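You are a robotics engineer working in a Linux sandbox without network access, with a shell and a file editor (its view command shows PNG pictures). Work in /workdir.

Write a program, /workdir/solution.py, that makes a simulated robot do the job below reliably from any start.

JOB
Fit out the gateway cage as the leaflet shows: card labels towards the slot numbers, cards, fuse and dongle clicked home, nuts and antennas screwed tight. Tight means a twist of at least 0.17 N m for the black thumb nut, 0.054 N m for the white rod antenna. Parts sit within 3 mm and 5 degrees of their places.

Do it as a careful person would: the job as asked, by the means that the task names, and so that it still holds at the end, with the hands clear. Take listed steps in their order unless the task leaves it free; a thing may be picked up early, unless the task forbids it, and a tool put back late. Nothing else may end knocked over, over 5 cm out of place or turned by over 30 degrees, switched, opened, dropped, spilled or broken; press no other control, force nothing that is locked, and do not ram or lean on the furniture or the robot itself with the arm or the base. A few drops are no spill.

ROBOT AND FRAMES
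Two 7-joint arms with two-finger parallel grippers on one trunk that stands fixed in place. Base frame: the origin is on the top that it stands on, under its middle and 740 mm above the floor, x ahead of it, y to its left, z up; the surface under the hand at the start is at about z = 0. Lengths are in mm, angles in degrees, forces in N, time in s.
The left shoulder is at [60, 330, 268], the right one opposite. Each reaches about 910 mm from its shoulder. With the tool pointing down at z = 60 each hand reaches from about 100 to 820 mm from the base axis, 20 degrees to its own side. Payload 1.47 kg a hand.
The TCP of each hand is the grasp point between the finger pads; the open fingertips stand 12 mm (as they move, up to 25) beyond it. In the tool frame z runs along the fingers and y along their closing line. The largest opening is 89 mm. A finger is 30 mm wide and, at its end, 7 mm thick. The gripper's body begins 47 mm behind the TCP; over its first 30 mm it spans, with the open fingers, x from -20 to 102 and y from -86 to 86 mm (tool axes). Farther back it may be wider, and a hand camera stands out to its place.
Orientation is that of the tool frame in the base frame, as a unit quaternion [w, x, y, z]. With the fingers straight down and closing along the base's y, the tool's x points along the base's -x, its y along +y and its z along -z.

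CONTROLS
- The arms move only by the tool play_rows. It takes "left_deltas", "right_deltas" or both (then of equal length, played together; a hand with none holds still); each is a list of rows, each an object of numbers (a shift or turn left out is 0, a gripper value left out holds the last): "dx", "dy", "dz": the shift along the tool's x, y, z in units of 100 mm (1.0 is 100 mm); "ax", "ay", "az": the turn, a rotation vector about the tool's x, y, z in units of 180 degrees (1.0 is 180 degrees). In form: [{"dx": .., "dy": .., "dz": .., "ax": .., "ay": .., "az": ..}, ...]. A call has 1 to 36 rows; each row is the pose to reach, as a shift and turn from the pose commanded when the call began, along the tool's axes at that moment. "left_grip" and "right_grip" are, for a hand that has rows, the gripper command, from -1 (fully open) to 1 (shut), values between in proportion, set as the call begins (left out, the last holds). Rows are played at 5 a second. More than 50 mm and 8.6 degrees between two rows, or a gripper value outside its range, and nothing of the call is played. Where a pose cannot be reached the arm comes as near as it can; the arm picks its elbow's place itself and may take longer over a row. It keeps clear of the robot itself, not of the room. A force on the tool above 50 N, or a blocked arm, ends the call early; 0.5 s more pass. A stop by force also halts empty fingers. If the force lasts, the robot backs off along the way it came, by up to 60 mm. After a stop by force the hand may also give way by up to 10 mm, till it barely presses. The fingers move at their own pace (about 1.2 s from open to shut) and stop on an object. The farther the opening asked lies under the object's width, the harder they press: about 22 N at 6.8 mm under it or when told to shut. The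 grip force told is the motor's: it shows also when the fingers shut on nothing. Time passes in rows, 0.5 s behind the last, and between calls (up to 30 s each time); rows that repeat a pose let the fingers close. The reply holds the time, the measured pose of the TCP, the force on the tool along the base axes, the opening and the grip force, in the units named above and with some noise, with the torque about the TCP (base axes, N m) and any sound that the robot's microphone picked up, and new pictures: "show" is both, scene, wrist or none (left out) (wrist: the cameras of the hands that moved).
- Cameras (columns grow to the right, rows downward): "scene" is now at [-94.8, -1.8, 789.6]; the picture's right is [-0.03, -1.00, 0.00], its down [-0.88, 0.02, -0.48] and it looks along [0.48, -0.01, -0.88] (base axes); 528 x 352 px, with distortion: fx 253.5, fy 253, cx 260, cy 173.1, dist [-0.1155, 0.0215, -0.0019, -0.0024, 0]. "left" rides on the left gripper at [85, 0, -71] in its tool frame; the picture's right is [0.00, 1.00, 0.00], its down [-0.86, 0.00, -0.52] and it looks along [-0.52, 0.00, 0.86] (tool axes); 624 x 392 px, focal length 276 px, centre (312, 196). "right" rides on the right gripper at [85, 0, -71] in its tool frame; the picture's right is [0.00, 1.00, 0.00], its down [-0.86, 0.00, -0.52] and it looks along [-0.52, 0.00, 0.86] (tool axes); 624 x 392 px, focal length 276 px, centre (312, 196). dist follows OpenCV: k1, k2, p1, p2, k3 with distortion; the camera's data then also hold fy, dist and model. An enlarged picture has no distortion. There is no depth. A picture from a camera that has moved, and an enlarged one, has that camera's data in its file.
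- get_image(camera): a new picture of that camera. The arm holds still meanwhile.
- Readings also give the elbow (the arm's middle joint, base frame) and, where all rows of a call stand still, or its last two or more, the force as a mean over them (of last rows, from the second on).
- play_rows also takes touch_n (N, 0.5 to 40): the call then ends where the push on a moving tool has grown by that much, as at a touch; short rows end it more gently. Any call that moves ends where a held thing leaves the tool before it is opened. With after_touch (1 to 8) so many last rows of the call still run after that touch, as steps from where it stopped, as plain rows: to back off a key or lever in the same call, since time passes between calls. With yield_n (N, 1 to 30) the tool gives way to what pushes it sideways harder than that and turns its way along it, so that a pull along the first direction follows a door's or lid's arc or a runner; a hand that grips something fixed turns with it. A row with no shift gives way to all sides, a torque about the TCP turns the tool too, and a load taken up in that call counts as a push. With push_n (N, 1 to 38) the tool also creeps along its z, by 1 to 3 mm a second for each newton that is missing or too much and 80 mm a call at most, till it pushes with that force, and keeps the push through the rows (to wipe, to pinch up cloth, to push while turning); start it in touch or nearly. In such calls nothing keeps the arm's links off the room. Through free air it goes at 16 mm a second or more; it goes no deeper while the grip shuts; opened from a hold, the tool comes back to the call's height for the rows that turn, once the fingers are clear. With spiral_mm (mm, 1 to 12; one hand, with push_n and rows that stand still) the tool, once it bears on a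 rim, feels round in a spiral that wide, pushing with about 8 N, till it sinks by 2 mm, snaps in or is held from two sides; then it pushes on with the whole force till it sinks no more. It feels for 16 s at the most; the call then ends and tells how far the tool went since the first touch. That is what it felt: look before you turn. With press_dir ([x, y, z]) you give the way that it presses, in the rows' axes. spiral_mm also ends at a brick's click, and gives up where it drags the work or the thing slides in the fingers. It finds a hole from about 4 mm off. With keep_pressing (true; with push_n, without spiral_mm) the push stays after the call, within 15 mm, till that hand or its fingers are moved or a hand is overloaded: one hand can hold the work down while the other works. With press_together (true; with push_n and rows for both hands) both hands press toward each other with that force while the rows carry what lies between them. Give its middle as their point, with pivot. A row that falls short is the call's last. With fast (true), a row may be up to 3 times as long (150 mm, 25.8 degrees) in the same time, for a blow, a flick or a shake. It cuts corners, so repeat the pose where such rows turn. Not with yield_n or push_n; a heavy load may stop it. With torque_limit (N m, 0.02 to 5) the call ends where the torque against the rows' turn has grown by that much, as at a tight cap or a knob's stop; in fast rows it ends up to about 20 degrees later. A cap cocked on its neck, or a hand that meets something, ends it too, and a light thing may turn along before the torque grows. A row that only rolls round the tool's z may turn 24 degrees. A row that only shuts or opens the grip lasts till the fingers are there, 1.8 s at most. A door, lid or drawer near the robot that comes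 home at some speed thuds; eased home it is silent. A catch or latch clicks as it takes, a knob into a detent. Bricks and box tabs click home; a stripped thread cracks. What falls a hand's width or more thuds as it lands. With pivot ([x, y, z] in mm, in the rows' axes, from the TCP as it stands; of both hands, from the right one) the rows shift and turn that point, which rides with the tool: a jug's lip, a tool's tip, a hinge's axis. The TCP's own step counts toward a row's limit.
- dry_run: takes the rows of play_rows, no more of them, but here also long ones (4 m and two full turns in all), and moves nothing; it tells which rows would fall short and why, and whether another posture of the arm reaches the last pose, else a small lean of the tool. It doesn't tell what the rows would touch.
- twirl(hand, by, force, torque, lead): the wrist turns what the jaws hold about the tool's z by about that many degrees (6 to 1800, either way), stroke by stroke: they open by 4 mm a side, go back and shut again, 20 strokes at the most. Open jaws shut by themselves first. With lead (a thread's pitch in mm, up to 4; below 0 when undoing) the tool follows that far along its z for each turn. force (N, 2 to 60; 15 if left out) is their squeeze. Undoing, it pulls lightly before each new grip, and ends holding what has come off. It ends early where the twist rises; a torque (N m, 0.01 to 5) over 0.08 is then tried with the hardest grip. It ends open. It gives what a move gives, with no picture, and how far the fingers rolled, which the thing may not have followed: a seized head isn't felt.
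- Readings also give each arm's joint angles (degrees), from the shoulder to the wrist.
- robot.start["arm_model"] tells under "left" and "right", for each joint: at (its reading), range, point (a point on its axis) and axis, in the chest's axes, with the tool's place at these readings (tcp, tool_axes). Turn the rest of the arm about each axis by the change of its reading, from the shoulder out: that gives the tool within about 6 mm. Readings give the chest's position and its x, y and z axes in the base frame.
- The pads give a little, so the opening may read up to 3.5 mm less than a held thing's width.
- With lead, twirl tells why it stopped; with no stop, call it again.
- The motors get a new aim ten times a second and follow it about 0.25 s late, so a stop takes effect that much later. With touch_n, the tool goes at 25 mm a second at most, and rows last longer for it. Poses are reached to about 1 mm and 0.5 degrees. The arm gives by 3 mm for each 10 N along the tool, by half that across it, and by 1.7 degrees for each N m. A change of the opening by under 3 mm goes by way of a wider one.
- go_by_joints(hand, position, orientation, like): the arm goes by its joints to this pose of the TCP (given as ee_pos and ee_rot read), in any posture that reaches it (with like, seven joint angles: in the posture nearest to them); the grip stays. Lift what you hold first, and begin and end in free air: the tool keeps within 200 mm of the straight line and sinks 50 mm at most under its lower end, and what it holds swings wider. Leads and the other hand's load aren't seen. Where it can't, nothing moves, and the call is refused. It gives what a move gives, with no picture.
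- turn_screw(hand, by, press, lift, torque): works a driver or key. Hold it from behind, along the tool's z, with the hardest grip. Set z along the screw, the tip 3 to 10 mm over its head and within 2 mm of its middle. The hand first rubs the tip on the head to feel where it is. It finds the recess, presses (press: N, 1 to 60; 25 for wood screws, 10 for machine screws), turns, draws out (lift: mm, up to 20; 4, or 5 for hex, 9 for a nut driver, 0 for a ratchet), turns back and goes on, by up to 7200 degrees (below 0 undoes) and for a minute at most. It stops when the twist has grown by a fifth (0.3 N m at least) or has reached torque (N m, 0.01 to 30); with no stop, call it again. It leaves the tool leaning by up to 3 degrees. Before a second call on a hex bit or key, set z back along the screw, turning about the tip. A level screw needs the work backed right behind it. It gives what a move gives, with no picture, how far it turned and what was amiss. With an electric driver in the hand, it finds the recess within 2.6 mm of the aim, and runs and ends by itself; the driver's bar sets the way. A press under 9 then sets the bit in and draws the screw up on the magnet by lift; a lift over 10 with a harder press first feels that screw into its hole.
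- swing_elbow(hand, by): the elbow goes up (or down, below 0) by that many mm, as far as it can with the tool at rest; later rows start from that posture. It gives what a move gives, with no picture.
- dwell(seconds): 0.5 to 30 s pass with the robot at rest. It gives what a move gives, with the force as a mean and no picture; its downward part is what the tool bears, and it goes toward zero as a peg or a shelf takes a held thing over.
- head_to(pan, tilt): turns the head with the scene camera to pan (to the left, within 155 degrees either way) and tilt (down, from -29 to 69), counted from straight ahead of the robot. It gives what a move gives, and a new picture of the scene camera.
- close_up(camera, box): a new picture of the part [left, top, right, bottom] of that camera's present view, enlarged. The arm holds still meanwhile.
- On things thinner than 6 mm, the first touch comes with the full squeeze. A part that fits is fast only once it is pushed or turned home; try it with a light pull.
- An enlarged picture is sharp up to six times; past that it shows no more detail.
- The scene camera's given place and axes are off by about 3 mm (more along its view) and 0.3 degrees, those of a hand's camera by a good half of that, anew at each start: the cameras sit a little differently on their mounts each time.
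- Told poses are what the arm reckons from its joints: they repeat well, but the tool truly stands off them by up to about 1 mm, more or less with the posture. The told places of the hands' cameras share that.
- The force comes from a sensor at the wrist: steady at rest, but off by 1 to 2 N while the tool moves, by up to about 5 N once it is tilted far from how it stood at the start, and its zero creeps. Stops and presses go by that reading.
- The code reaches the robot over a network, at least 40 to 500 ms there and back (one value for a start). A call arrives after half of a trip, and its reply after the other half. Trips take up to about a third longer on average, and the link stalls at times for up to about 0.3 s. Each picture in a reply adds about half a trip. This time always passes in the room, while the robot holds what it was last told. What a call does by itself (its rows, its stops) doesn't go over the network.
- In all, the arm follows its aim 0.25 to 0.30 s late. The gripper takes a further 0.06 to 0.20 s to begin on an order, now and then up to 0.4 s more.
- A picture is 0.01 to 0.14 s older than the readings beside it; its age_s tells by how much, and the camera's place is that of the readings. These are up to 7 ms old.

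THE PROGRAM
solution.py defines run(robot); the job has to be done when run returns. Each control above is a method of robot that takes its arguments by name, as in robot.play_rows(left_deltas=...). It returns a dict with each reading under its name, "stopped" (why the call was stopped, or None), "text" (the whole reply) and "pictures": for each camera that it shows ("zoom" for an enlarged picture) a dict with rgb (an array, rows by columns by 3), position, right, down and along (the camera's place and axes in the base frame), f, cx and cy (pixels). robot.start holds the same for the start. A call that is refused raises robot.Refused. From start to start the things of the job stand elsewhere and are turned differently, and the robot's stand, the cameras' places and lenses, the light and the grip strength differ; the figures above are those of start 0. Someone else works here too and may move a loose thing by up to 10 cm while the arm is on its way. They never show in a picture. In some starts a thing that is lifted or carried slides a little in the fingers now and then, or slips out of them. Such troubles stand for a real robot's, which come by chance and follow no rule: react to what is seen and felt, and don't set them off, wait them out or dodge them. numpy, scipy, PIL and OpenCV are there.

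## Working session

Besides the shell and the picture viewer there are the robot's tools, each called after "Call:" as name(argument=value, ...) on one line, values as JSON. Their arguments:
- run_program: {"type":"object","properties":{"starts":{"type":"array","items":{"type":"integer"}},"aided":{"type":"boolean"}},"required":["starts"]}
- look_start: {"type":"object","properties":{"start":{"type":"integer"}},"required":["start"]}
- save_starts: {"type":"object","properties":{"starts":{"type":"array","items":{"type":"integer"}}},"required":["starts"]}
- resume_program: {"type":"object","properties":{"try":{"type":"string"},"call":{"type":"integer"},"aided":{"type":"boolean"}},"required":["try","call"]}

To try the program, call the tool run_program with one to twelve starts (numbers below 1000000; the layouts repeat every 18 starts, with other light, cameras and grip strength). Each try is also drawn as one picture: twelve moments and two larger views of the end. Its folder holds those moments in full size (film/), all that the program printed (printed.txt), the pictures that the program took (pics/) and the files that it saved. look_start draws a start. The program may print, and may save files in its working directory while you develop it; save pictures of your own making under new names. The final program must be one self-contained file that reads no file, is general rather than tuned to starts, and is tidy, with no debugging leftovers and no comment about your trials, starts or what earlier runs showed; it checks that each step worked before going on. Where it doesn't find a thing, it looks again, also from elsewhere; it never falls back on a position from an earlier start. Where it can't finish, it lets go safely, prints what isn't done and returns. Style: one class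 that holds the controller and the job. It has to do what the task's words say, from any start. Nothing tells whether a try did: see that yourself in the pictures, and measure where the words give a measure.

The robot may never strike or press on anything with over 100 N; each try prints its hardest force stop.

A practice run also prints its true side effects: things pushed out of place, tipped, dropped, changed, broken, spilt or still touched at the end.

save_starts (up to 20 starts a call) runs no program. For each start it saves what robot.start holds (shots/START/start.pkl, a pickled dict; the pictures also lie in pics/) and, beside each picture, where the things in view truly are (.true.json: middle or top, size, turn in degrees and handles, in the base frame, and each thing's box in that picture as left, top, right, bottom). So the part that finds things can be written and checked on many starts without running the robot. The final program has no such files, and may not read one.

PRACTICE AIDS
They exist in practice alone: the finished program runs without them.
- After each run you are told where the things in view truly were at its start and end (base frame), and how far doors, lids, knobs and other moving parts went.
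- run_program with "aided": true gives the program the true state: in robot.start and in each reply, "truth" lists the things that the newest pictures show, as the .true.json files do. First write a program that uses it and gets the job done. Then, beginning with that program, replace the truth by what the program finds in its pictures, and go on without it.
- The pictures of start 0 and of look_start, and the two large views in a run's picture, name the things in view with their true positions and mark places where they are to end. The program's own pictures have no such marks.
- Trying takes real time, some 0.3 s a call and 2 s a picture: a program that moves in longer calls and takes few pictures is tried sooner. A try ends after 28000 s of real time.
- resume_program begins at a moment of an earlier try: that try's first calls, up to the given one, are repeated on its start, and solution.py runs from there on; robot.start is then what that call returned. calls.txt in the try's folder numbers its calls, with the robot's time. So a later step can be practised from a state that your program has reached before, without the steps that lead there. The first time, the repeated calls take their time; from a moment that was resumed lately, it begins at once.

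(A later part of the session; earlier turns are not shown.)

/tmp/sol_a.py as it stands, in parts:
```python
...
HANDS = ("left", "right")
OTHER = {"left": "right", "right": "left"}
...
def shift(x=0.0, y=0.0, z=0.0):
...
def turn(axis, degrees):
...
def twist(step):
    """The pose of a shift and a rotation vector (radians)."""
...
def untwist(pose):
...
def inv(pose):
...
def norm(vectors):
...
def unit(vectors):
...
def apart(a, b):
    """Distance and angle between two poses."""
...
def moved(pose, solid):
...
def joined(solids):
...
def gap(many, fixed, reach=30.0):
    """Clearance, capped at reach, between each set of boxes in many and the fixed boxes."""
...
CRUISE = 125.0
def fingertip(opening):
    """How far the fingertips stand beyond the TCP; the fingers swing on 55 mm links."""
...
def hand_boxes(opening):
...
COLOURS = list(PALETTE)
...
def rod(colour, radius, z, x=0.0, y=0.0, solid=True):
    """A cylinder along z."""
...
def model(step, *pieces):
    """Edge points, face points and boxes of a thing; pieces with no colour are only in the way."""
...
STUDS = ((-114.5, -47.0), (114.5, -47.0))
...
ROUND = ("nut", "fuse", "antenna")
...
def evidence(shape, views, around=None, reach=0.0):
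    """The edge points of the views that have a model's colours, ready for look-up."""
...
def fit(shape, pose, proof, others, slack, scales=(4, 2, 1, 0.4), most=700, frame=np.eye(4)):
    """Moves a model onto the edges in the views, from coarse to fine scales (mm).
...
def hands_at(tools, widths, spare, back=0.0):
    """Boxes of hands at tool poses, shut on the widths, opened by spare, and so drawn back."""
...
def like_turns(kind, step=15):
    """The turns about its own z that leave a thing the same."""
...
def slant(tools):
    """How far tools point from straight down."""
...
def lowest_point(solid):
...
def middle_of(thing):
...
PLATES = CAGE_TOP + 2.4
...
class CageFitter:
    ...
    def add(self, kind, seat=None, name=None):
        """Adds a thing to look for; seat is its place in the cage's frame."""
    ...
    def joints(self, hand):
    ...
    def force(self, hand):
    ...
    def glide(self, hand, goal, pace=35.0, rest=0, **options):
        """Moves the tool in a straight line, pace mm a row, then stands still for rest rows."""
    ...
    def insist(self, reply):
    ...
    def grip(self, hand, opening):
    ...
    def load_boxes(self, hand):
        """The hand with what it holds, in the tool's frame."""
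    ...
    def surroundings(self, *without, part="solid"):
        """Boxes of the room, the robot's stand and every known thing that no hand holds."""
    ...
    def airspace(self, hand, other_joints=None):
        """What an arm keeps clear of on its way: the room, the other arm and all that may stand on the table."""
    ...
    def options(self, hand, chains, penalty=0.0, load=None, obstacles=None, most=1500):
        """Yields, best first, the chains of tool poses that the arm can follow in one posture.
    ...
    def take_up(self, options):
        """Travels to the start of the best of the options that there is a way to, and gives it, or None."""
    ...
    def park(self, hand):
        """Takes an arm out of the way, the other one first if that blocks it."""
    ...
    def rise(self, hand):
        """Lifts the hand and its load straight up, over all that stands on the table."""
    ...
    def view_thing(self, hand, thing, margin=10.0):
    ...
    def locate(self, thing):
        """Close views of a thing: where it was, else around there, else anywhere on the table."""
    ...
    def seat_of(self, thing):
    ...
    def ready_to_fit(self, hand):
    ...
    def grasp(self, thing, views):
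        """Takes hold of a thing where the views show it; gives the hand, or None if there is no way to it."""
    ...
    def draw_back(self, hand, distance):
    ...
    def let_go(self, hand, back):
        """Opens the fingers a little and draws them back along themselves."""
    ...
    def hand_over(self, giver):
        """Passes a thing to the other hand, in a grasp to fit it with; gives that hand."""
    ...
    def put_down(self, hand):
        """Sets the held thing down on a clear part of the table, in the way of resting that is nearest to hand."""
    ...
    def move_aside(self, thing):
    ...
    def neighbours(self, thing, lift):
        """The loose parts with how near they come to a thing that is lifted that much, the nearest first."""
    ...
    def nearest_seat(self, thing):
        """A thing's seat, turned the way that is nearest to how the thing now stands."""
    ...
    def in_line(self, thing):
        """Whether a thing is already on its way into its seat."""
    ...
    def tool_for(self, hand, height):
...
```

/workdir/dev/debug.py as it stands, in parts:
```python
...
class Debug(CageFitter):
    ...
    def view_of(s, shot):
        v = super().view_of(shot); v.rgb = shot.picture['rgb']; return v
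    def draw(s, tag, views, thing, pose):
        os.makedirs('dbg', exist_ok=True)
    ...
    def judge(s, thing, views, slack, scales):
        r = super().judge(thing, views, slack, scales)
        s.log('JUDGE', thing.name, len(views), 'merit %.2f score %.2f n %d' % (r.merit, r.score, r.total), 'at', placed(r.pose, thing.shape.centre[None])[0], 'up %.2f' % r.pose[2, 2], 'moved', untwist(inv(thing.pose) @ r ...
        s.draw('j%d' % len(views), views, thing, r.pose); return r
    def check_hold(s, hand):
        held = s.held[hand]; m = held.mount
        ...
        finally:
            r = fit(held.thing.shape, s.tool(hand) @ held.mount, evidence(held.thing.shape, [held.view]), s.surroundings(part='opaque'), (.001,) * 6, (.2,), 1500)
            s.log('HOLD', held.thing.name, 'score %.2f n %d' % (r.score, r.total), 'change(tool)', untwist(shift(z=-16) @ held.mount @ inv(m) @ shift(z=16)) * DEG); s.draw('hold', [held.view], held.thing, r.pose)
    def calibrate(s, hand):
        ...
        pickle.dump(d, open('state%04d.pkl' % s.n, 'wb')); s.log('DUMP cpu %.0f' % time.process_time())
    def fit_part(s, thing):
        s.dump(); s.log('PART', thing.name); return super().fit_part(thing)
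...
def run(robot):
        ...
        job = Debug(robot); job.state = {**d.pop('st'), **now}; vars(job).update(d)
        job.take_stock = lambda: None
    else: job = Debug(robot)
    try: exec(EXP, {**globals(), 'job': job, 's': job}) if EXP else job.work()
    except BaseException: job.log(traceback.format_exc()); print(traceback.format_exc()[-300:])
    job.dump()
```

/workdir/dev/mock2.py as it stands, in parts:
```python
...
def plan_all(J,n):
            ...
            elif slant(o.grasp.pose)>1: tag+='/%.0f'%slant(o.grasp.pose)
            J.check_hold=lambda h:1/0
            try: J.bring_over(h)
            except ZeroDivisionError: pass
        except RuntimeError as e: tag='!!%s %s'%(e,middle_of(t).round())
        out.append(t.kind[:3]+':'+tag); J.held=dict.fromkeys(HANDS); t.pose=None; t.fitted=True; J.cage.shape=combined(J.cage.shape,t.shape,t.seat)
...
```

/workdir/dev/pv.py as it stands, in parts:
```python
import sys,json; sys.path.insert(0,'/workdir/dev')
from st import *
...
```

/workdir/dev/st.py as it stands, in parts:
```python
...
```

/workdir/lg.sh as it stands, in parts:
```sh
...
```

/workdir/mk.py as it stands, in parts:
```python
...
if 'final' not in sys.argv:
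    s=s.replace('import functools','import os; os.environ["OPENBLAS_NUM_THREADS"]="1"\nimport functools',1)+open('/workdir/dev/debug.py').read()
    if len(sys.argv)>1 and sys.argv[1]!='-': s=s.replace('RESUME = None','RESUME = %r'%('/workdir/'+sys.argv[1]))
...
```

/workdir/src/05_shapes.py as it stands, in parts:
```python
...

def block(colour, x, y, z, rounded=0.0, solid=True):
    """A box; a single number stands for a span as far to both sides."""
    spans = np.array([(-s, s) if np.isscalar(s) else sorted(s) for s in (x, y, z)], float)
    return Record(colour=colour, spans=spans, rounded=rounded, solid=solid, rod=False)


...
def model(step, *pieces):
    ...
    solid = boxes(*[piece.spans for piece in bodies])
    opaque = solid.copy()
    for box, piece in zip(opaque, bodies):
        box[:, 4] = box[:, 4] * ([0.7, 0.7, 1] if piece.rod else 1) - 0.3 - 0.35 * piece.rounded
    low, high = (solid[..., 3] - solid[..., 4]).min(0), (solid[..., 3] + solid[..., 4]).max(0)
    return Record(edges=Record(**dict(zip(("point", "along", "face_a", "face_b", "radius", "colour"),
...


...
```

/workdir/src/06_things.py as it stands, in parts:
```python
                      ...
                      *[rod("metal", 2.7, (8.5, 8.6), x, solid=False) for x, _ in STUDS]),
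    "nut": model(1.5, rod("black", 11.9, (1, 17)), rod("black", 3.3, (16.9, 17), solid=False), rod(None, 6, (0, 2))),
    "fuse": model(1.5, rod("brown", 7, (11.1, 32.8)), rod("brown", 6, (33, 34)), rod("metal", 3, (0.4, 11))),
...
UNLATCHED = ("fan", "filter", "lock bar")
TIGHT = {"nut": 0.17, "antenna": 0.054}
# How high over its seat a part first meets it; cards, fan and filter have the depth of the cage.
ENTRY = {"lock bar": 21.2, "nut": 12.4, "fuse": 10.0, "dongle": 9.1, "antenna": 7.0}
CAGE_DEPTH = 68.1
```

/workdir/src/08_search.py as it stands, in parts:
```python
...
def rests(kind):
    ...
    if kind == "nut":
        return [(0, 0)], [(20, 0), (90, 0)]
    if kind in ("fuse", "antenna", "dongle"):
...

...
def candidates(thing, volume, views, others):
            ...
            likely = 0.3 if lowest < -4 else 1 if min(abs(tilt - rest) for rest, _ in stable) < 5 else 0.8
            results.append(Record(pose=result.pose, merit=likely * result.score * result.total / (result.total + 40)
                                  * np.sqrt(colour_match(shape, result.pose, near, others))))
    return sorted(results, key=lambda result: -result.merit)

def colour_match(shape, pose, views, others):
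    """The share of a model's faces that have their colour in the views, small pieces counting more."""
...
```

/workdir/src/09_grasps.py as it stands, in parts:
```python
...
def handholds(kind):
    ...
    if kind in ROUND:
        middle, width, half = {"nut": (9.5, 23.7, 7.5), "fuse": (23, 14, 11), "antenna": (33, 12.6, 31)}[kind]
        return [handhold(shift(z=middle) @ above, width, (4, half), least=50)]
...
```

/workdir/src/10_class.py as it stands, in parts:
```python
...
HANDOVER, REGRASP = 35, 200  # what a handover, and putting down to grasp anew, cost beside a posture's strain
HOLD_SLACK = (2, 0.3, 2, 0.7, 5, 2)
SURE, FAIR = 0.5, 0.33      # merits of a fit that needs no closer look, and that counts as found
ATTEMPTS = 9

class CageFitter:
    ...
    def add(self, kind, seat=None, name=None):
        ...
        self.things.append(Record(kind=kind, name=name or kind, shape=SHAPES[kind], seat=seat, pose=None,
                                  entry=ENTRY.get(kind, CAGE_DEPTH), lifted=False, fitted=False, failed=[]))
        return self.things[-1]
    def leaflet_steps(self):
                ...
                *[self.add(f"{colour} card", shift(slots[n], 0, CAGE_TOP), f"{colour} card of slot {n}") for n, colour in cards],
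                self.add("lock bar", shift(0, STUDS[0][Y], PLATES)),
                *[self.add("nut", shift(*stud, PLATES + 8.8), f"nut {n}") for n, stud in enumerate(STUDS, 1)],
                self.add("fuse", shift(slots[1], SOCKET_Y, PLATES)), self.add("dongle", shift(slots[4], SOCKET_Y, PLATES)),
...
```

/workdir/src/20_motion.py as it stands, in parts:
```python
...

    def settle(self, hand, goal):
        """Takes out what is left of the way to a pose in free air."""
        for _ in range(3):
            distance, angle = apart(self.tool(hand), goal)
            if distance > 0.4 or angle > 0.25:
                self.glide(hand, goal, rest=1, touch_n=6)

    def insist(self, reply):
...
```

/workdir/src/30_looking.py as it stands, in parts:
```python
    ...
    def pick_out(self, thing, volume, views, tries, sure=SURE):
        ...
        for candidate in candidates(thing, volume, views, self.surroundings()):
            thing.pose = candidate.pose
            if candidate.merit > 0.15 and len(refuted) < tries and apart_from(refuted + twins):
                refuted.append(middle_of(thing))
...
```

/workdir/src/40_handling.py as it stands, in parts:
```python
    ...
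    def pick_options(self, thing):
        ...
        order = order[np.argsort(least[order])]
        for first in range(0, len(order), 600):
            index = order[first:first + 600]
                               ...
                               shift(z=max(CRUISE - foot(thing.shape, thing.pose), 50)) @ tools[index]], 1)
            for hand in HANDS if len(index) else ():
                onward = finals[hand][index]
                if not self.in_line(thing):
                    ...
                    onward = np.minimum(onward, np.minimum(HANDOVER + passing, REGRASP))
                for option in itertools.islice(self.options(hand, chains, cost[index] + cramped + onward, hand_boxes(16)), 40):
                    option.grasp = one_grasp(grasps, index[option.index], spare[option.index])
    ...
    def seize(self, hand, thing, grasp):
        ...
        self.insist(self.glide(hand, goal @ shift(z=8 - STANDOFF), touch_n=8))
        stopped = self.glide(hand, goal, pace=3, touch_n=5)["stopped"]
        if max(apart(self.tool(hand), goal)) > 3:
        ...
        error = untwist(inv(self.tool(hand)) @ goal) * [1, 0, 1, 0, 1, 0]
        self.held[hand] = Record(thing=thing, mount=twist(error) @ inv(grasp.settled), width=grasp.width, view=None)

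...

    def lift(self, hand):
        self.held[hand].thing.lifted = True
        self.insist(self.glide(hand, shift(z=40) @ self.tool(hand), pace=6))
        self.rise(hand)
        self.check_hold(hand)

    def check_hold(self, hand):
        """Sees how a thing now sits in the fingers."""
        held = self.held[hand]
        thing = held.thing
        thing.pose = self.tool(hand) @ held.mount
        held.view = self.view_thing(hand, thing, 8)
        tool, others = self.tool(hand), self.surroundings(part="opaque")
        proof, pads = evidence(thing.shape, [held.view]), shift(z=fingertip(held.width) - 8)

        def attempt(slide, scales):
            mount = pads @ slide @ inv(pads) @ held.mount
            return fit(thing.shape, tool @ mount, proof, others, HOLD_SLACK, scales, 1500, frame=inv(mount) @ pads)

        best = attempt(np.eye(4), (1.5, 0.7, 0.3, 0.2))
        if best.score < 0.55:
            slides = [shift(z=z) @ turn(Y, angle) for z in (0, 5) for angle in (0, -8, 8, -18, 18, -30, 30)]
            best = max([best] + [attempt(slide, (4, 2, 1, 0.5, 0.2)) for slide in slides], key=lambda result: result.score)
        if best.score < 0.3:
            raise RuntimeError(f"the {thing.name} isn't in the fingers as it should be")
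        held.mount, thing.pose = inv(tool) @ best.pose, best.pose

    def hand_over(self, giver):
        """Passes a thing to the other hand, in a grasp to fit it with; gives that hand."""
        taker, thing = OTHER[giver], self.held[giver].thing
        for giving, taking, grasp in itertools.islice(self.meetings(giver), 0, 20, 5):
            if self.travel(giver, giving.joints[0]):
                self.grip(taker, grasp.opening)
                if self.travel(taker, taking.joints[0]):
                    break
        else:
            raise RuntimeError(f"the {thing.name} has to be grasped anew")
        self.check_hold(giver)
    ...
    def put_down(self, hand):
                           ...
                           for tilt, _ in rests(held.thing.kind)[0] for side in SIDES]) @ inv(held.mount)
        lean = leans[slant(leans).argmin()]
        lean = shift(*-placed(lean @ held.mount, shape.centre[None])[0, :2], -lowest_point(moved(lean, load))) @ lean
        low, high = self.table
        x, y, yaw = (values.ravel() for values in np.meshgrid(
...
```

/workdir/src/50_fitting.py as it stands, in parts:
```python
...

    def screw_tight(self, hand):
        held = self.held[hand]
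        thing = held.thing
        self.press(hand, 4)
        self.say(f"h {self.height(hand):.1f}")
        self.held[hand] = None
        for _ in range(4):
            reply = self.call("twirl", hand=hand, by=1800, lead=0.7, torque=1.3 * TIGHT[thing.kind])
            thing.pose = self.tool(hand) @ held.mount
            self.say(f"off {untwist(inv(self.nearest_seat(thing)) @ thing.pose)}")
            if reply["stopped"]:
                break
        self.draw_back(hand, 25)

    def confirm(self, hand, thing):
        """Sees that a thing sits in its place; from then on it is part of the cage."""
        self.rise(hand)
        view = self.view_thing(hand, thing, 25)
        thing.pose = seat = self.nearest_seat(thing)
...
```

```bash
cd /workdir && cat > dev/ed.py <<'E'
import glob
def rep(f,a,b):
    p=glob.glob(f'/workdir/src/{f}*')[0] if '/' not in f else '/workdir/'+f; s=open(p).read(); assert s.count(a)==1,(f,s.count(a),a[:60]); open(p,'w').write(s.replace(a,b))
def fn(f,name,new):
    """replace a whole def"""
    import re
    p=glob.glob(f'/workdir/src/{f}*')[0]; s=open(p).read()
    m=re.search(r'^( *)def %s\(.*?(?=\n\n+\1[^ \n]|\n\n\n|\Z)'%name,s,re.S|re.M); assert m,name
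    open(p,'w').write(s[:m.start()]+new.strip('\n')+(s[m.end():] or '\n'))
E
cat > /tmp/e.py <<'E'
import sys; sys.path.insert(0,'/workdir/dev')
from ed import *
rep('06','''model(1.5, rod("black", 11.9, (1, 17)), rod("black", 3.3, (16.9, 17), solid=False), rod(None, 6, (0, 2))),''','''model(1.5, rod("black", 11.85, (5, 18)), rod("black", 3.3, (17.9, 18), solid=False), rod("black", 7.3, (0, 5))),''')
rep('05','''    opaque = solid.copy()
    for box, piece in zip(opaque, bodies):
        box[:, 4] = box[:, 4] * ([0.7, 0.7, 1] if piece.rod else 1) - 0.3 - 0.35 * piece.rounded
''','''    opaque = np.array([np.column_stack([box[:, :4], box[:, 4] * share - 0.3 - 0.35 * piece.rounded])
                       for box, piece in zip(solid, bodies)
                       for share in (IN_A_ROD[:1 + 2 * (box[X, 4] > 5)] if piece.rod else [1])])
''')
rep('05','''

def block(''','''IN_A_ROD = ((0.7, 0.7, 1), (0.93, 0.36, 1), (0.36, 0.93, 1))


def block(''')
rep('06','''TIGHT = {"nut": 0.17, "antenna": 0.054}''','''SMALL = ("dongle",) + ROUND
TIGHT = {"nut": 0.17, "antenna": 0.054}
PITCH = {"nut": 0.8, "antenna": 0.7}''')
rep('06','"nut": 12.4','"nut": 12.0')
rep('08','''[(0, 0)], [(20, 0), (90, 0)]''','''[(0, 0), (48, 0), (90, 0), (180, 0)], [(20, 0), (130, 0)]''')
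rep('09','(9.5, 23.7, 7.5)','(11.5, 23.7, 6.5)')
rep('10','''HOLD_SLACK = (2, 0.3, 2, 0.7, 5, 2)
''','')
rep('10','lifted=False, fitted=False, failed=[]))','lifted=False, fitted=False, failed=[], facing=0.0))')
rep('10','''self.add("lock bar", shift(0, STUDS[0][Y], PLATES)),''','''self.add("lock bar", shift(0, STUDS[0][Y], PLATES + 0.8)),''')
rep('10','PLATES + 8.8','PLATES + 9.2')
fn('20','settle','''
    def settle(self, hand, goal):
        """Takes out what is left of the way to a pose in free air."""
        for _ in range(2):
            if max(apart(self.tool(hand), goal)) > 0.6:
                self.glide(hand, self.tool(hand) @ twist(0.7 * untwist(inv(self.tool(hand)) @ goal)), rest=1, touch_n=6)
''')
fn('30','judge','''
    def right_way_round(self, thing, pose, proof, others):
        """A card's pose or its half turn, by all that was seen so far of the fittings on its plate."""
        if "card" not in thing.kind:
            return pose
        for sign, turned in zip((1, -1), pose @ turn(Z, [0, 180])):
            result = fit(thing.shape, turned, proof, others, (0.1,) * 6, (0.5,), 6000)
            if result.total:
                thing.facing += sign * (result.match[(result.seen.point[:, 1:] > [22, 2.5]).all(1)] - 0.25).sum()
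        pose, thing.facing = pose @ turn(Z, 180 * (thing.facing < 0)), min(abs(thing.facing), 12)
        return pose

    def judge(self, thing, views, slack, scales):
        """Fits a thing to views from where it is thought to be; a small one that fits badly may have tumbled."""
        shape, others = thing.shape, self.surroundings(thing, part="opaque")
        proof = evidence(shape, views, middle_of(thing), shape.radius + 12)
        best = fit(shape, thing.pose, proof, others, slack, scales, 1500)
        if thing.kind in SMALL and scales[0] > 2 and best.score < 0.7:
            tumbles = twist(np.pad(Rotation.random(60, self.random).as_rotvec(), ((0, 0), (3, 0))))
            best = max([best] + [fit(shape, pose, proof, others, (8, 8, 8, 20, 20, 20), scales, 400)
                                 for pose in best.pose @ shift(*shape.centre) @ tumbles @ shift(*-shape.centre)],
                       key=lambda result: merit(shape, result, views, others) + 0.05 * (result is best))
        best.merit = merit(shape, best, views, others)
        best.pose = self.right_way_round(thing, best.pose, proof, others)
        return best
''')
rep('08','''def colour_match(''','''def merit(shape, result, views, others):
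    return result.score * result.total / (result.total + 10) * np.sqrt(colour_match(shape, result.pose, views, others))


def colour_match(''')
rep('08','''            results.append(Record(pose=result.pose, merit=likely * result.score * result.total / (result.total + 40)
                                  * np.sqrt(colour_match(shape, result.pose, near, others))))''','''            likely *= (result.total + 10) / (result.total + 40)
            results.append(Record(pose=result.pose, merit=likely * merit(shape, result, near, others)))''')
rep('30','''            thing.pose = candidate.pose
''','''            thing.pose, thing.facing = candidate.pose, 0.0
''')
fn('40','check_hold','''
    def check_hold(self, hand):
        """Sees how a thing now sits in the fingers, in which it may have slid downhill and swung."""
        held = self.held[hand]
        thing = held.thing
        thing.pose = self.tool(hand) @ held.mount
        held.view = self.view_thing(hand, thing, 8)
        held.view.edge_colours |= 2 ** len(COLOURS) - 1
        tool, others = self.tool(hand), self.surroundings(part="opaque")
        proof = evidence(thing.shape, [held.view])
        downhill = shift(z=fingertip(held.width) - 8) @ turn(Y, np.degrees(np.arctan2(-tool[Z, X], -tool[Z, Z])))

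        def attempt(slide, across, scales):
            mount = downhill @ slide @ inv(downhill) @ held.mount
            return fit(thing.shape, tool @ mount, proof, others, (across, 0.3, 2, 0.7, 5, 2), scales, 1500, inv(mount) @ downhill)

        best = attempt(np.eye(4), 0.05 if thing.kind in SMALL else 1, (1.5, 0.7, 0.3, 0.2))
        if best.score < 0.7:
            slides = [shift(z=z) @ turn(Y, angle) for z in (0, 5, 10) for angle in (0, -8, 8, -18, 18, -30, 30)]
            best = max([best] + [attempt(slide, 0.5, (4, 2, 1, 0.5, 0.2)) for slide in slides],
                       key=lambda result: result.score + 0.08 * (result is best))
        if best.score < 0.4:
            raise RuntimeError(f"the {thing.name} isn't in the fingers as it should be")
        thing.pose = self.right_way_round(thing, best.pose, proof, others)
        held.mount = inv(tool) @ thing.pose
''')
fn('40','lift','''
    def lift(self, hand):
        """Lifts what a hand has grasped; if it is wedged in a tray, the other hand holds that down."""
        held, start = self.held[hand], self.tool(hand)
        held.thing.lifted = True
        self.glide(hand, shift(z=20) @ start, pace=4, touch_n=4)
        wedged = held.idle - self.force(hand)[Z] > HEAVIEST and self.hold_tray_down(hand, start)
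        self.insist(self.glide(hand, shift(z=40) @ start, pace=4, touch_n=30))
        if wedged:
            self.draw_back(OTHER[hand], 150)
            self.park(OTHER[hand])
        self.rise(hand)
        self.check_hold(hand)

    def hold_tray_down(self, lifter, start):
        """Sets a lifted thing back, and the other hand's fingertips on the tray beside it; tells whether it did."""
        hand, thing = OTHER[lifter], self.held[lifter].thing
        spots = shift(*np.mgrid[-105:106, 15, -105:106, 15], 16).reshape(-1, 4, 4)
        spots = [tray.pose @ spots for tray in self.trays if tray.pose is not None
                 and gap(moved(thing.pose, thing.shape.solid)[None], moved(tray.pose, tray.shape.solid))[0] < 3]
        if not spots:
            return False
        self.glide(lifter, start, pace=4, touch_n=8)
        away = norm(spots[0][:, :2, 3] - middle_of(thing)[:2])
        aims = np.array([turn(Z, heading) @ turn(Y, 180 - tilt) @ turn(Z, roll) @ shift(z=-fingertip(0))
                         for heading in range(0, 360, 45) for tilt in (20, 40) for roll in (0, 90, 270)])
        tools, away = np.vstack(spots[0][:, None] @ aims), np.repeat(away, len(aims))
        others = joined([self.surroundings(), *[moved(shift(z=z) @ start, self.load_boxes(lifter)) for z in (0, 45)]])
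        free = np.concatenate([gap(hands_at(some, 0, 0, 50), others, 5) for some in np.array_split(tools, 8)]) > 1.5
        self.grip(hand, 0)
        chains = np.stack([tools[free] @ shift(z=-150), tools[free]], 1)
        option = self.take_up(self.options(hand, chains, 0.5 * away[free], obstacles=self.airspace(hand)))
        if option:
            self.insist(self.glide(hand, option.poses[1], pace=10, touch_n=6))
            self.glide(hand, shift(z=-15) @ option.poses[1], pace=2, touch_n=5)
        return bool(option)
''')
rep('10','ATTEMPTS = 9','''HEAVIEST = 2.0              # N; a thing that pulls harder on the hand is caught on something
ATTEMPTS = 9''')
rep('40','''        stopped = self.glide(hand, goal, pace=3''','''        idle = self.force(hand)[Z]
        stopped = self.glide(hand, goal, pace=3''')
rep('40','width=grasp.width, view=None)','width=grasp.width, idle=idle)')
rep('40','''            for hand in HANDS if len(index) else ():
                onward = finals[hand][index]''','''            chains = np.hstack([chains, tools[index, None] @ stroke[2::2]])
            for hand in HANDS if len(index) else ():
                onward = finals[hand][index]''')
rep('40','cramped + onward, hand_boxes(16)), 40)','cramped + onward, load), 40)')
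rep('40','''        for first in range(0, len(order), 600):''','''        stroke = turn(Z, np.arange(0, 151 if thing.kind in TIGHT and self.in_line(thing) else 1, 25))
        load = joined([hand_boxes(16), *moved(stroke[1:] @ shift(z=20), hand_boxes(16)[-5:] + [0, 0, 0, 0, 1] * np.c_[[3, 3, 25]])])
        for first in range(0, len(order), 600):''')
fn('50','bring_over','''
    def carry_over(self, hand):
        """Carries the held thing to high over its seat."""
        held = self.held[hand]
        tools = self.seat_of(held.thing) @ like_turns(held.thing.kind) @ inv(held.mount)
        room = gap(hands_at(tools, held.width, 8), self.surroundings(), 4)
        tools, room = tools[room > 0], room[room > 0]
        lift = np.maximum(CRUISE - lowest_point(moved(tools, self.load_boxes(hand))), held.thing.entry + 20)
        self.park(OTHER[hand])
        self.rise(hand)
        if not self.take_up(self.options(hand, np.stack([shift(z=lift) @ tools, tools], 1), 10 * (4 - room))):
            raise RuntimeError(f"there is no way to the seat of the {held.thing.name}")

    def line_up(self, hand):
        """Brings the held thing to just over its seat, by sight."""
        entry = self.held[hand].thing.entry
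        self.carry_over(hand)
        for _ in range(5):
            self.check_hold(hand)
            self.sight_cage(hand)
            goal = self.tool_for(hand, entry + 4)
            distance, angle = apart(self.tool(hand), goal)
            if angle > 20:
                self.carry_over(hand)
            elif max(distance, angle) > 1.5:
                self.insist(self.glide(hand, goal, pace=8, touch_n=6))
            else:
                self.settle(hand, goal)
                return
        raise RuntimeError(f"the {self.held[hand].thing.name} couldn't be lined up")
''')
fn('50','screw_tight','''
    def screw_tight(self, hand):
        """Turns the thing that stands on its thread till the twist is well over what counts as tight."""
        held = self.held[hand]
        thing = held.thing
        self.press(hand, 3)
        self.held[hand] = None
        for _ in range(6):
            reason = self.call("twirl", hand=hand, by=1800, lead=PITCH[thing.kind], torque=1.3 * TIGHT[thing.kind])["stopped"]
            thing.pose = self.tool(hand) @ held.mount
            self.say(f"off {untwist(inv(self.nearest_seat(thing)) @ thing.pose)}")
            if reason:
                break
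        self.grip(hand, held.width + 8)
        self.draw_back(hand, 25)
        if "torque asked for" not in str(reason):
            raise RuntimeError(f"the {thing.name} didn't come tight")
''')
fn('50','fit_part','''
    def pick_up(self, thing):
        """Finds and grasps a thing, clearing other parts out of its way; gives the hand."""
        views = self.locate(thing)
        for room, other in self.neighbours(thing, 6):
            if room < 0 and middle_of(other)[Z] > middle_of(thing)[Z] and self.move_aside(other):
                views = self.locate(thing)
        hand = self.grasp(thing, views)
        if not hand:
            any(self.move_aside(other) for room, other in self.neighbours(thing, 0) if room < 25)
            raise RuntimeError(f"there was no way to grasp the {thing.name}")
        return hand

    def fit_part(self, thing):
        hand = self.pick_up(thing)
        if not self.in_line(thing):
            self.lift(hand)
            if not self.ready_to_fit(hand):
                hand = self.hand_over(hand)
            self.line_up(hand)
            self.enter(hand)
            if thing.kind in TIGHT:
                self.press(hand, 2)
                self.let_go(hand, 25)
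                self.rise(hand)
                hand = self.pick_up(thing)
                if not self.in_line(thing):
                    raise RuntimeError(f"the {thing.name} didn't stay on its thread")
        if thing.kind in TIGHT:
            self.screw_tight(hand)
        else:
            self.push_home(hand)
        self.confirm(hand, thing)
''')
rep('dev/mock2.py',"""            J.check_hold=lambda h:1/0
            try: J.bring_over(h)
            except ZeroDivisionError: pass
""","""            J.rise=lambda h:0; J.carry_over(h)
            if t.kind in TIGHT:
                J.held[h]=None; t.pose=J.seat_of(t)@shift(z=4); O=J.pick_options(t); tag+='T'+(O[0].hand[0]+'%.0f'%O[0].cost if O else '!!')
""")
rep('dev/debug.py',"""        r = super().judge(thing, views, slack, scales)
""","""        f = thing.facing; r = super().judge(thing, views, slack, scales)
        if thing.kind != 'cage' or r.score < .55: s.event('J', thing, views, prior=thing.pose, pose=r.pose, slack=slack, scales=scales)
""")
rep('dev/debug.py',"""'up %.2f' % r.pose[2, 2], 'moved'""","""'up %.2f' % r.pose[2, 2], 'fc %.0f' % thing.facing, 'moved'""")
rep('dev/debug.py',"""            r = fit(held.thing.shape""","""            s.event('H', held.thing, [held.view], prior=s.tool(hand) @ m, pose=s.tool(hand) @ held.mount, tool=s.tool(hand), width=held.width)
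            r = fit(held.thing.shape""")
rep('dev/debug.py',"""'score %.2f n %d' % (r.score, r.total), 'change(tool)'""","""'score %.2f n %d fc %.0f' % (r.score, r.total, held.thing.facing)""")
rep('dev/debug.py',"""v.rgb = shot.picture['rgb']; return v
""","""v.rgb = shot.picture['rgb']; v.gains = s.arms[shot.hand].gains; return v
    def event(s, tag, thing, views, **k):
        V = [dict(png=cv2.imencode('.png', v.rgb)[1], f=v.f, cx=v.centre[0] + .5, cy=v.centre[1] + .5, pose=v.pose, gains=v.gains, blockers=v.blockers) for v in views]
        os.makedirs('ev', exist_ok=True)
        pickle.dump(dict(kind=thing.kind, views=V, others=s.surroundings(thing, part='opaque'), **k), open('ev/%04d_%s%d.pkl' % (s.n, tag, len(V)), 'wb'))
""")
rep('dev/debug.py',"""        job.take_stock = lambda: None
""","""        job.take_stock = lambda: None
        fresh = Debug(robot)
        for t, u in zip(job.things, fresh.things): vars(t).update({**vars(u), **{k: v for k, v in vars(t).items() if k not in ('seat', 'entry') and (k != 'shape' or t.kind == 'cage')}})
""")
E
python /tmp/e.py && python mk.py && df -h /workdir | tail -1 && du -sh runs && cat > /tmp/a.py <<'E'
import sys; sys.path.insert(0,'/workdir/dev')
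from pv import *
J=load('runs/018_start4/state0936.pkl'); h=[h for h in HANDS if J.held[h]][0]
print(h,J.tool(h),J.joints(h),J.held[h].mount)
o=J.options
def oo(hand,ch,*a,**k):
    print(ch.shape, ch[:1]); r=list(itertools.islice(o(hand,ch,*a,**k),3)); print(len(r)); return r
J.options=oo
J.put_down(h)
E
python /tmp/a.py 2>&1 | tail -22
```

```text
1906 lines
/dev/vda        252G  5.3G   76G   7% /
2.6G	runs
  [[  -1.    -0.     0.3   72.4]
   [  -0.     1.    -0.  -566.1]
   [  -0.3   -0.    -1.    36.5]
   [   0.     0.     0.     1. ]]]]
3
Traceback (most recent call last):
  File "/tmp/a.py", line 9, in <module>
    J.put_down(h)
    ~~~~~~~~~~^^^
  File "/workdir/solution.py", line 1612, in put_down
    if not self.glide(hand, shift(z=10) @ option.poses[1], pace=10, touch_n=6)["stopped"]:
           ~~~~~~~~~~^^^^^^^^^^^^^^^^^^^^^^^^^^^^^^^^^^^^^^^^^^^^^^^^^^^^^^^^^
  File "/workdir/solution.py", line 965, in glide
    return self.play(hand, shares[:, None] * step, **options)
           ~~~~~~~~~^^^^^^^^^^^^^^^^^^^^^^^^^^^^^^^^^^^^^^^^^
  File "/workdir/solution.py", line 957, in play
    return self.call("play_rows", **options)
           ~~~~~~~~~^^^^^^^^^^^^^^^^^^^^^^^^
  File "/workdir/solution.py", line 925, in call
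    reply = getattr(self.robot, control)(**arguments)
            ~~~~~~~^^^^^^^^^^^^^^^^^^^^^
AttributeError: 'Mock' object has no attribute 'play_rows'
```

```bash
cd /workdir && cat > /tmp/a.py <<'E'
import sys; sys.path.insert(0,'/workdir/dev')
from pv import *
solution.rests=lambda k:([(0,0)],[])
J=load('runs/018_start4/state0936.pkl'); h=[h for h in HANDS if J.held[h]][0]
print(h,J.tool(h)[:3,3],J.joints(h),untwist(J.held[h].mount))
o=J.options
def oo(hand,ch,*a,**k):
    print(ch.shape, ch[0,1]); r=list(itertools.islice(o(hand,ch,*a,**k),40)); print(len(r),[(x.cost.round(),x.poses[1][:3,3]) for x in r[::8]]); return r
J.options=oo
J.put_down(h)
E
python /tmp/a.py 2>&1 | grep -v '^  [ F]' | tail -12; ./lg.sh 018_start4 929 940 | cut -c1-150
```

```text
right [311.  -52.8 165.4] [  28.2   -1.1    8.9  128.8   19.8   70.7 -134.9] [-20.5  -0.   29.2   1.6   1.3   1.2]
(247, 2, 4, 4) [[   0.1    1.     0.2   86.2]
 [   0.3   -0.3    0.9 -587.2]
 [   1.     0.    -0.3   36.5]
 [   0.     0.     0.     1. ]]
0 []
Traceback (most recent call last):
RuntimeError: there is no place to put the nut 1 down
929 1383 r [-1.1 0.4 7.4 0 1.2 0.5] {touch_n: 8} @ [322.9 -55.7 135.9] F [1.2 0.9 2.1] w 37.9 0.1
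930 1386 r [0.6 -0.8 27.1 0.4 -0.1 0] {touch_n: 5} @ [310.3 -54.5 111.7] F [0.8 0.8 2.] w 37.9 0.1
931 1386 r [-0.3 0.9 -0.1 0.4 -0.1 0]  @ [311.2 -53.2 112.1] F [0.6 1 2.1] w 37.9 0.1
932 1388 r  {g1.0} @ [311.3 -53.4 112.2] F [0.7 0.3 2.8] w 23.6 28.0
933 1390 r [16.9 -1.8 -36.2 0 0 0]  @ [311.2 -53.2 151.9] F [1.1 1.1 2.] w 23.6 28.1
934 1391 r [5.7 -0.6 -12.1 0 0 0]  @ [311 -52.9 165.7] F [1.1 1.2 2.] w 23.6 28.2
936 1392 HOLD nut 1 score 0.71 n 78 change(tool) [0.3 0.1 5.3 0 -28.3 0.3]
936 1392 SAY the nut 1 has to be grasped anew
936 1392 SAY there is no place to put the nut 1 down
936 1392 SAY there is no place to put the nut 1 down
936 1392 DUMP cpu 133
936 1392 PART nut 1
937 1396 . go_b r [48 -21 0 128 3 75 -133.]  @ [291.4 -54.5 282.9] F [0.5 1.2 1.4] w 23.6 27.7
940 1400 . go_b r [18 6 1 107 24 94 -102.]  @ [399.5 -105.9 262.2] F [0.8 0.8 2.1] w 23.2 27.7
```

```bash
cd /workdir && cat > /tmp/e.py <<'E'
import sys; sys.path.insert(0,'/workdir/dev')
from ed import *
rep('40','''        lean = leans[slant(leans).argmin()]
''','''        lean = leans[slant(leans).argmin()]
        lean = twist([0, 0, 0, *unit(np.cross(lean[:3, Z], [0, 0, -1])) * np.radians(max(slant(lean) - 35, 0))]) @ lean
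''')
E
python /tmp/e.py; cat > res.sh <<'E'
#!/bin/bash
# res.sh RUN N [exp] : build for resume at state N, print the call number
python mk.py runs/$1/state$(printf %04d $2).pkl $3
echo call $(( $2 - $(awk -v n=$2 '$1<=n && /REFUSED/' runs/$1/log.txt | wc -l) ))
E
chmod +x res.sh; ./res.sh 018_start4 842; sed -n '840,843p' runs/018_start4/calls.txt
```

```text
1907 lines
call 842
840 1252.2 s play_rows
841 1253.4 s dwell
842 1253.5 s close_up
843 1256.3 s go_by_joints
```

Call:
resume_program(try="018_start4", call=842, aided=true)

```text
start 4: the program ran to its end; ended at 2284 s after 337 calls; force stops 0; side effects: none; picture: runs/019_start4/film.png
truly, at the start (base frame, mm): gateway cage middle [336.0, -160.0, 51.0], turned -90.0 degrees; white dust filter middle [408.0, -521.0, 48.0], turned -90.0 degrees; fan cassette middle [504.0, -314.0, 44.0], turned 3.0 degrees; lock bar middle [264.0, 125.0, 16.0], turned -90.0 degrees; red supply card middle [408.0, 85.0, 48.0], turned -90.0 degrees; green input card middle [229.0, -514.0, 17.0], turned 129.0 degrees; yellow radio card middle [204.0, 207.0, 17.0], turned 122.0 degrees; black logic card middle [448.0, -223.0, 11.0], turned -168.0 degrees; green input card middle [408.0, 165.0, 48.0], turned -90.0 degrees; blue network card middle [609.0, 117.0, 8.0], turned -19.0 degrees; orange radio card middle [202.0, -166.0, 8.0], turned -175.0 degrees; black thumb nut middle [298.0, 109.0, 13.0], turned 85.0 degrees; black thumb nut middle [306.0, 205.0, 13.0], turned 10.0 degrees; brown fuse carrier middle [578.0, -516.0, 17.0], turned 164.0 degrees; purple licence dongle middle [290.0, -470.0, 27.0], turned -90.0 degrees; white rod antenna middle [286.0, -365.0, 36.0], turned -90.0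 degrees
truly, at the end (base frame, mm): gateway cage middle [336.0, -160.0, 51.0], turned -90.0 degrees; white dust filter middle [335.0, -63.0, 54.0], turned 90.0 degrees; fan cassette middle [335.0, -83.0, 54.0], turned 90.0 degrees; lock bar middle [227.0, -144.0, 85.0], turned -122.0 degrees; red supply card middle [335.0, -109.0, 54.0], turned -89.0 degrees; green input card middle [336.0, -205.0, 69.0], turned -89.0 degrees; yellow radio card middle [335.0, -157.0, 54.0], turned -90.0 degrees; black logic card middle [336.0, -181.0, 54.0], turned -90.0 degrees; green input card middle [335.0, -133.0, 54.0], turned -89.0 degrees; blue network card middle [336.0, -229.0, 54.0], turned -90.0 degrees; orange radio card middle [336.0, -253.0, 54.0], turned -90.0 degrees; black thumb nut middle [288.0, -46.0, 98.0], turned 20.0 degrees; black thumb nut middle [289.0, -275.0, 98.0], turned -47.0 degrees; brown fuse carrier middle [375.0, -109.0, 97.0], turned -136.0 degrees; purple licence dongle middle [376.0, -180.0, 102.0], turned -89.0 degrees; white rod antenna middle [377.0, -252.0, 116.0], turned -97.0 degrees
the cage is fitted out
```

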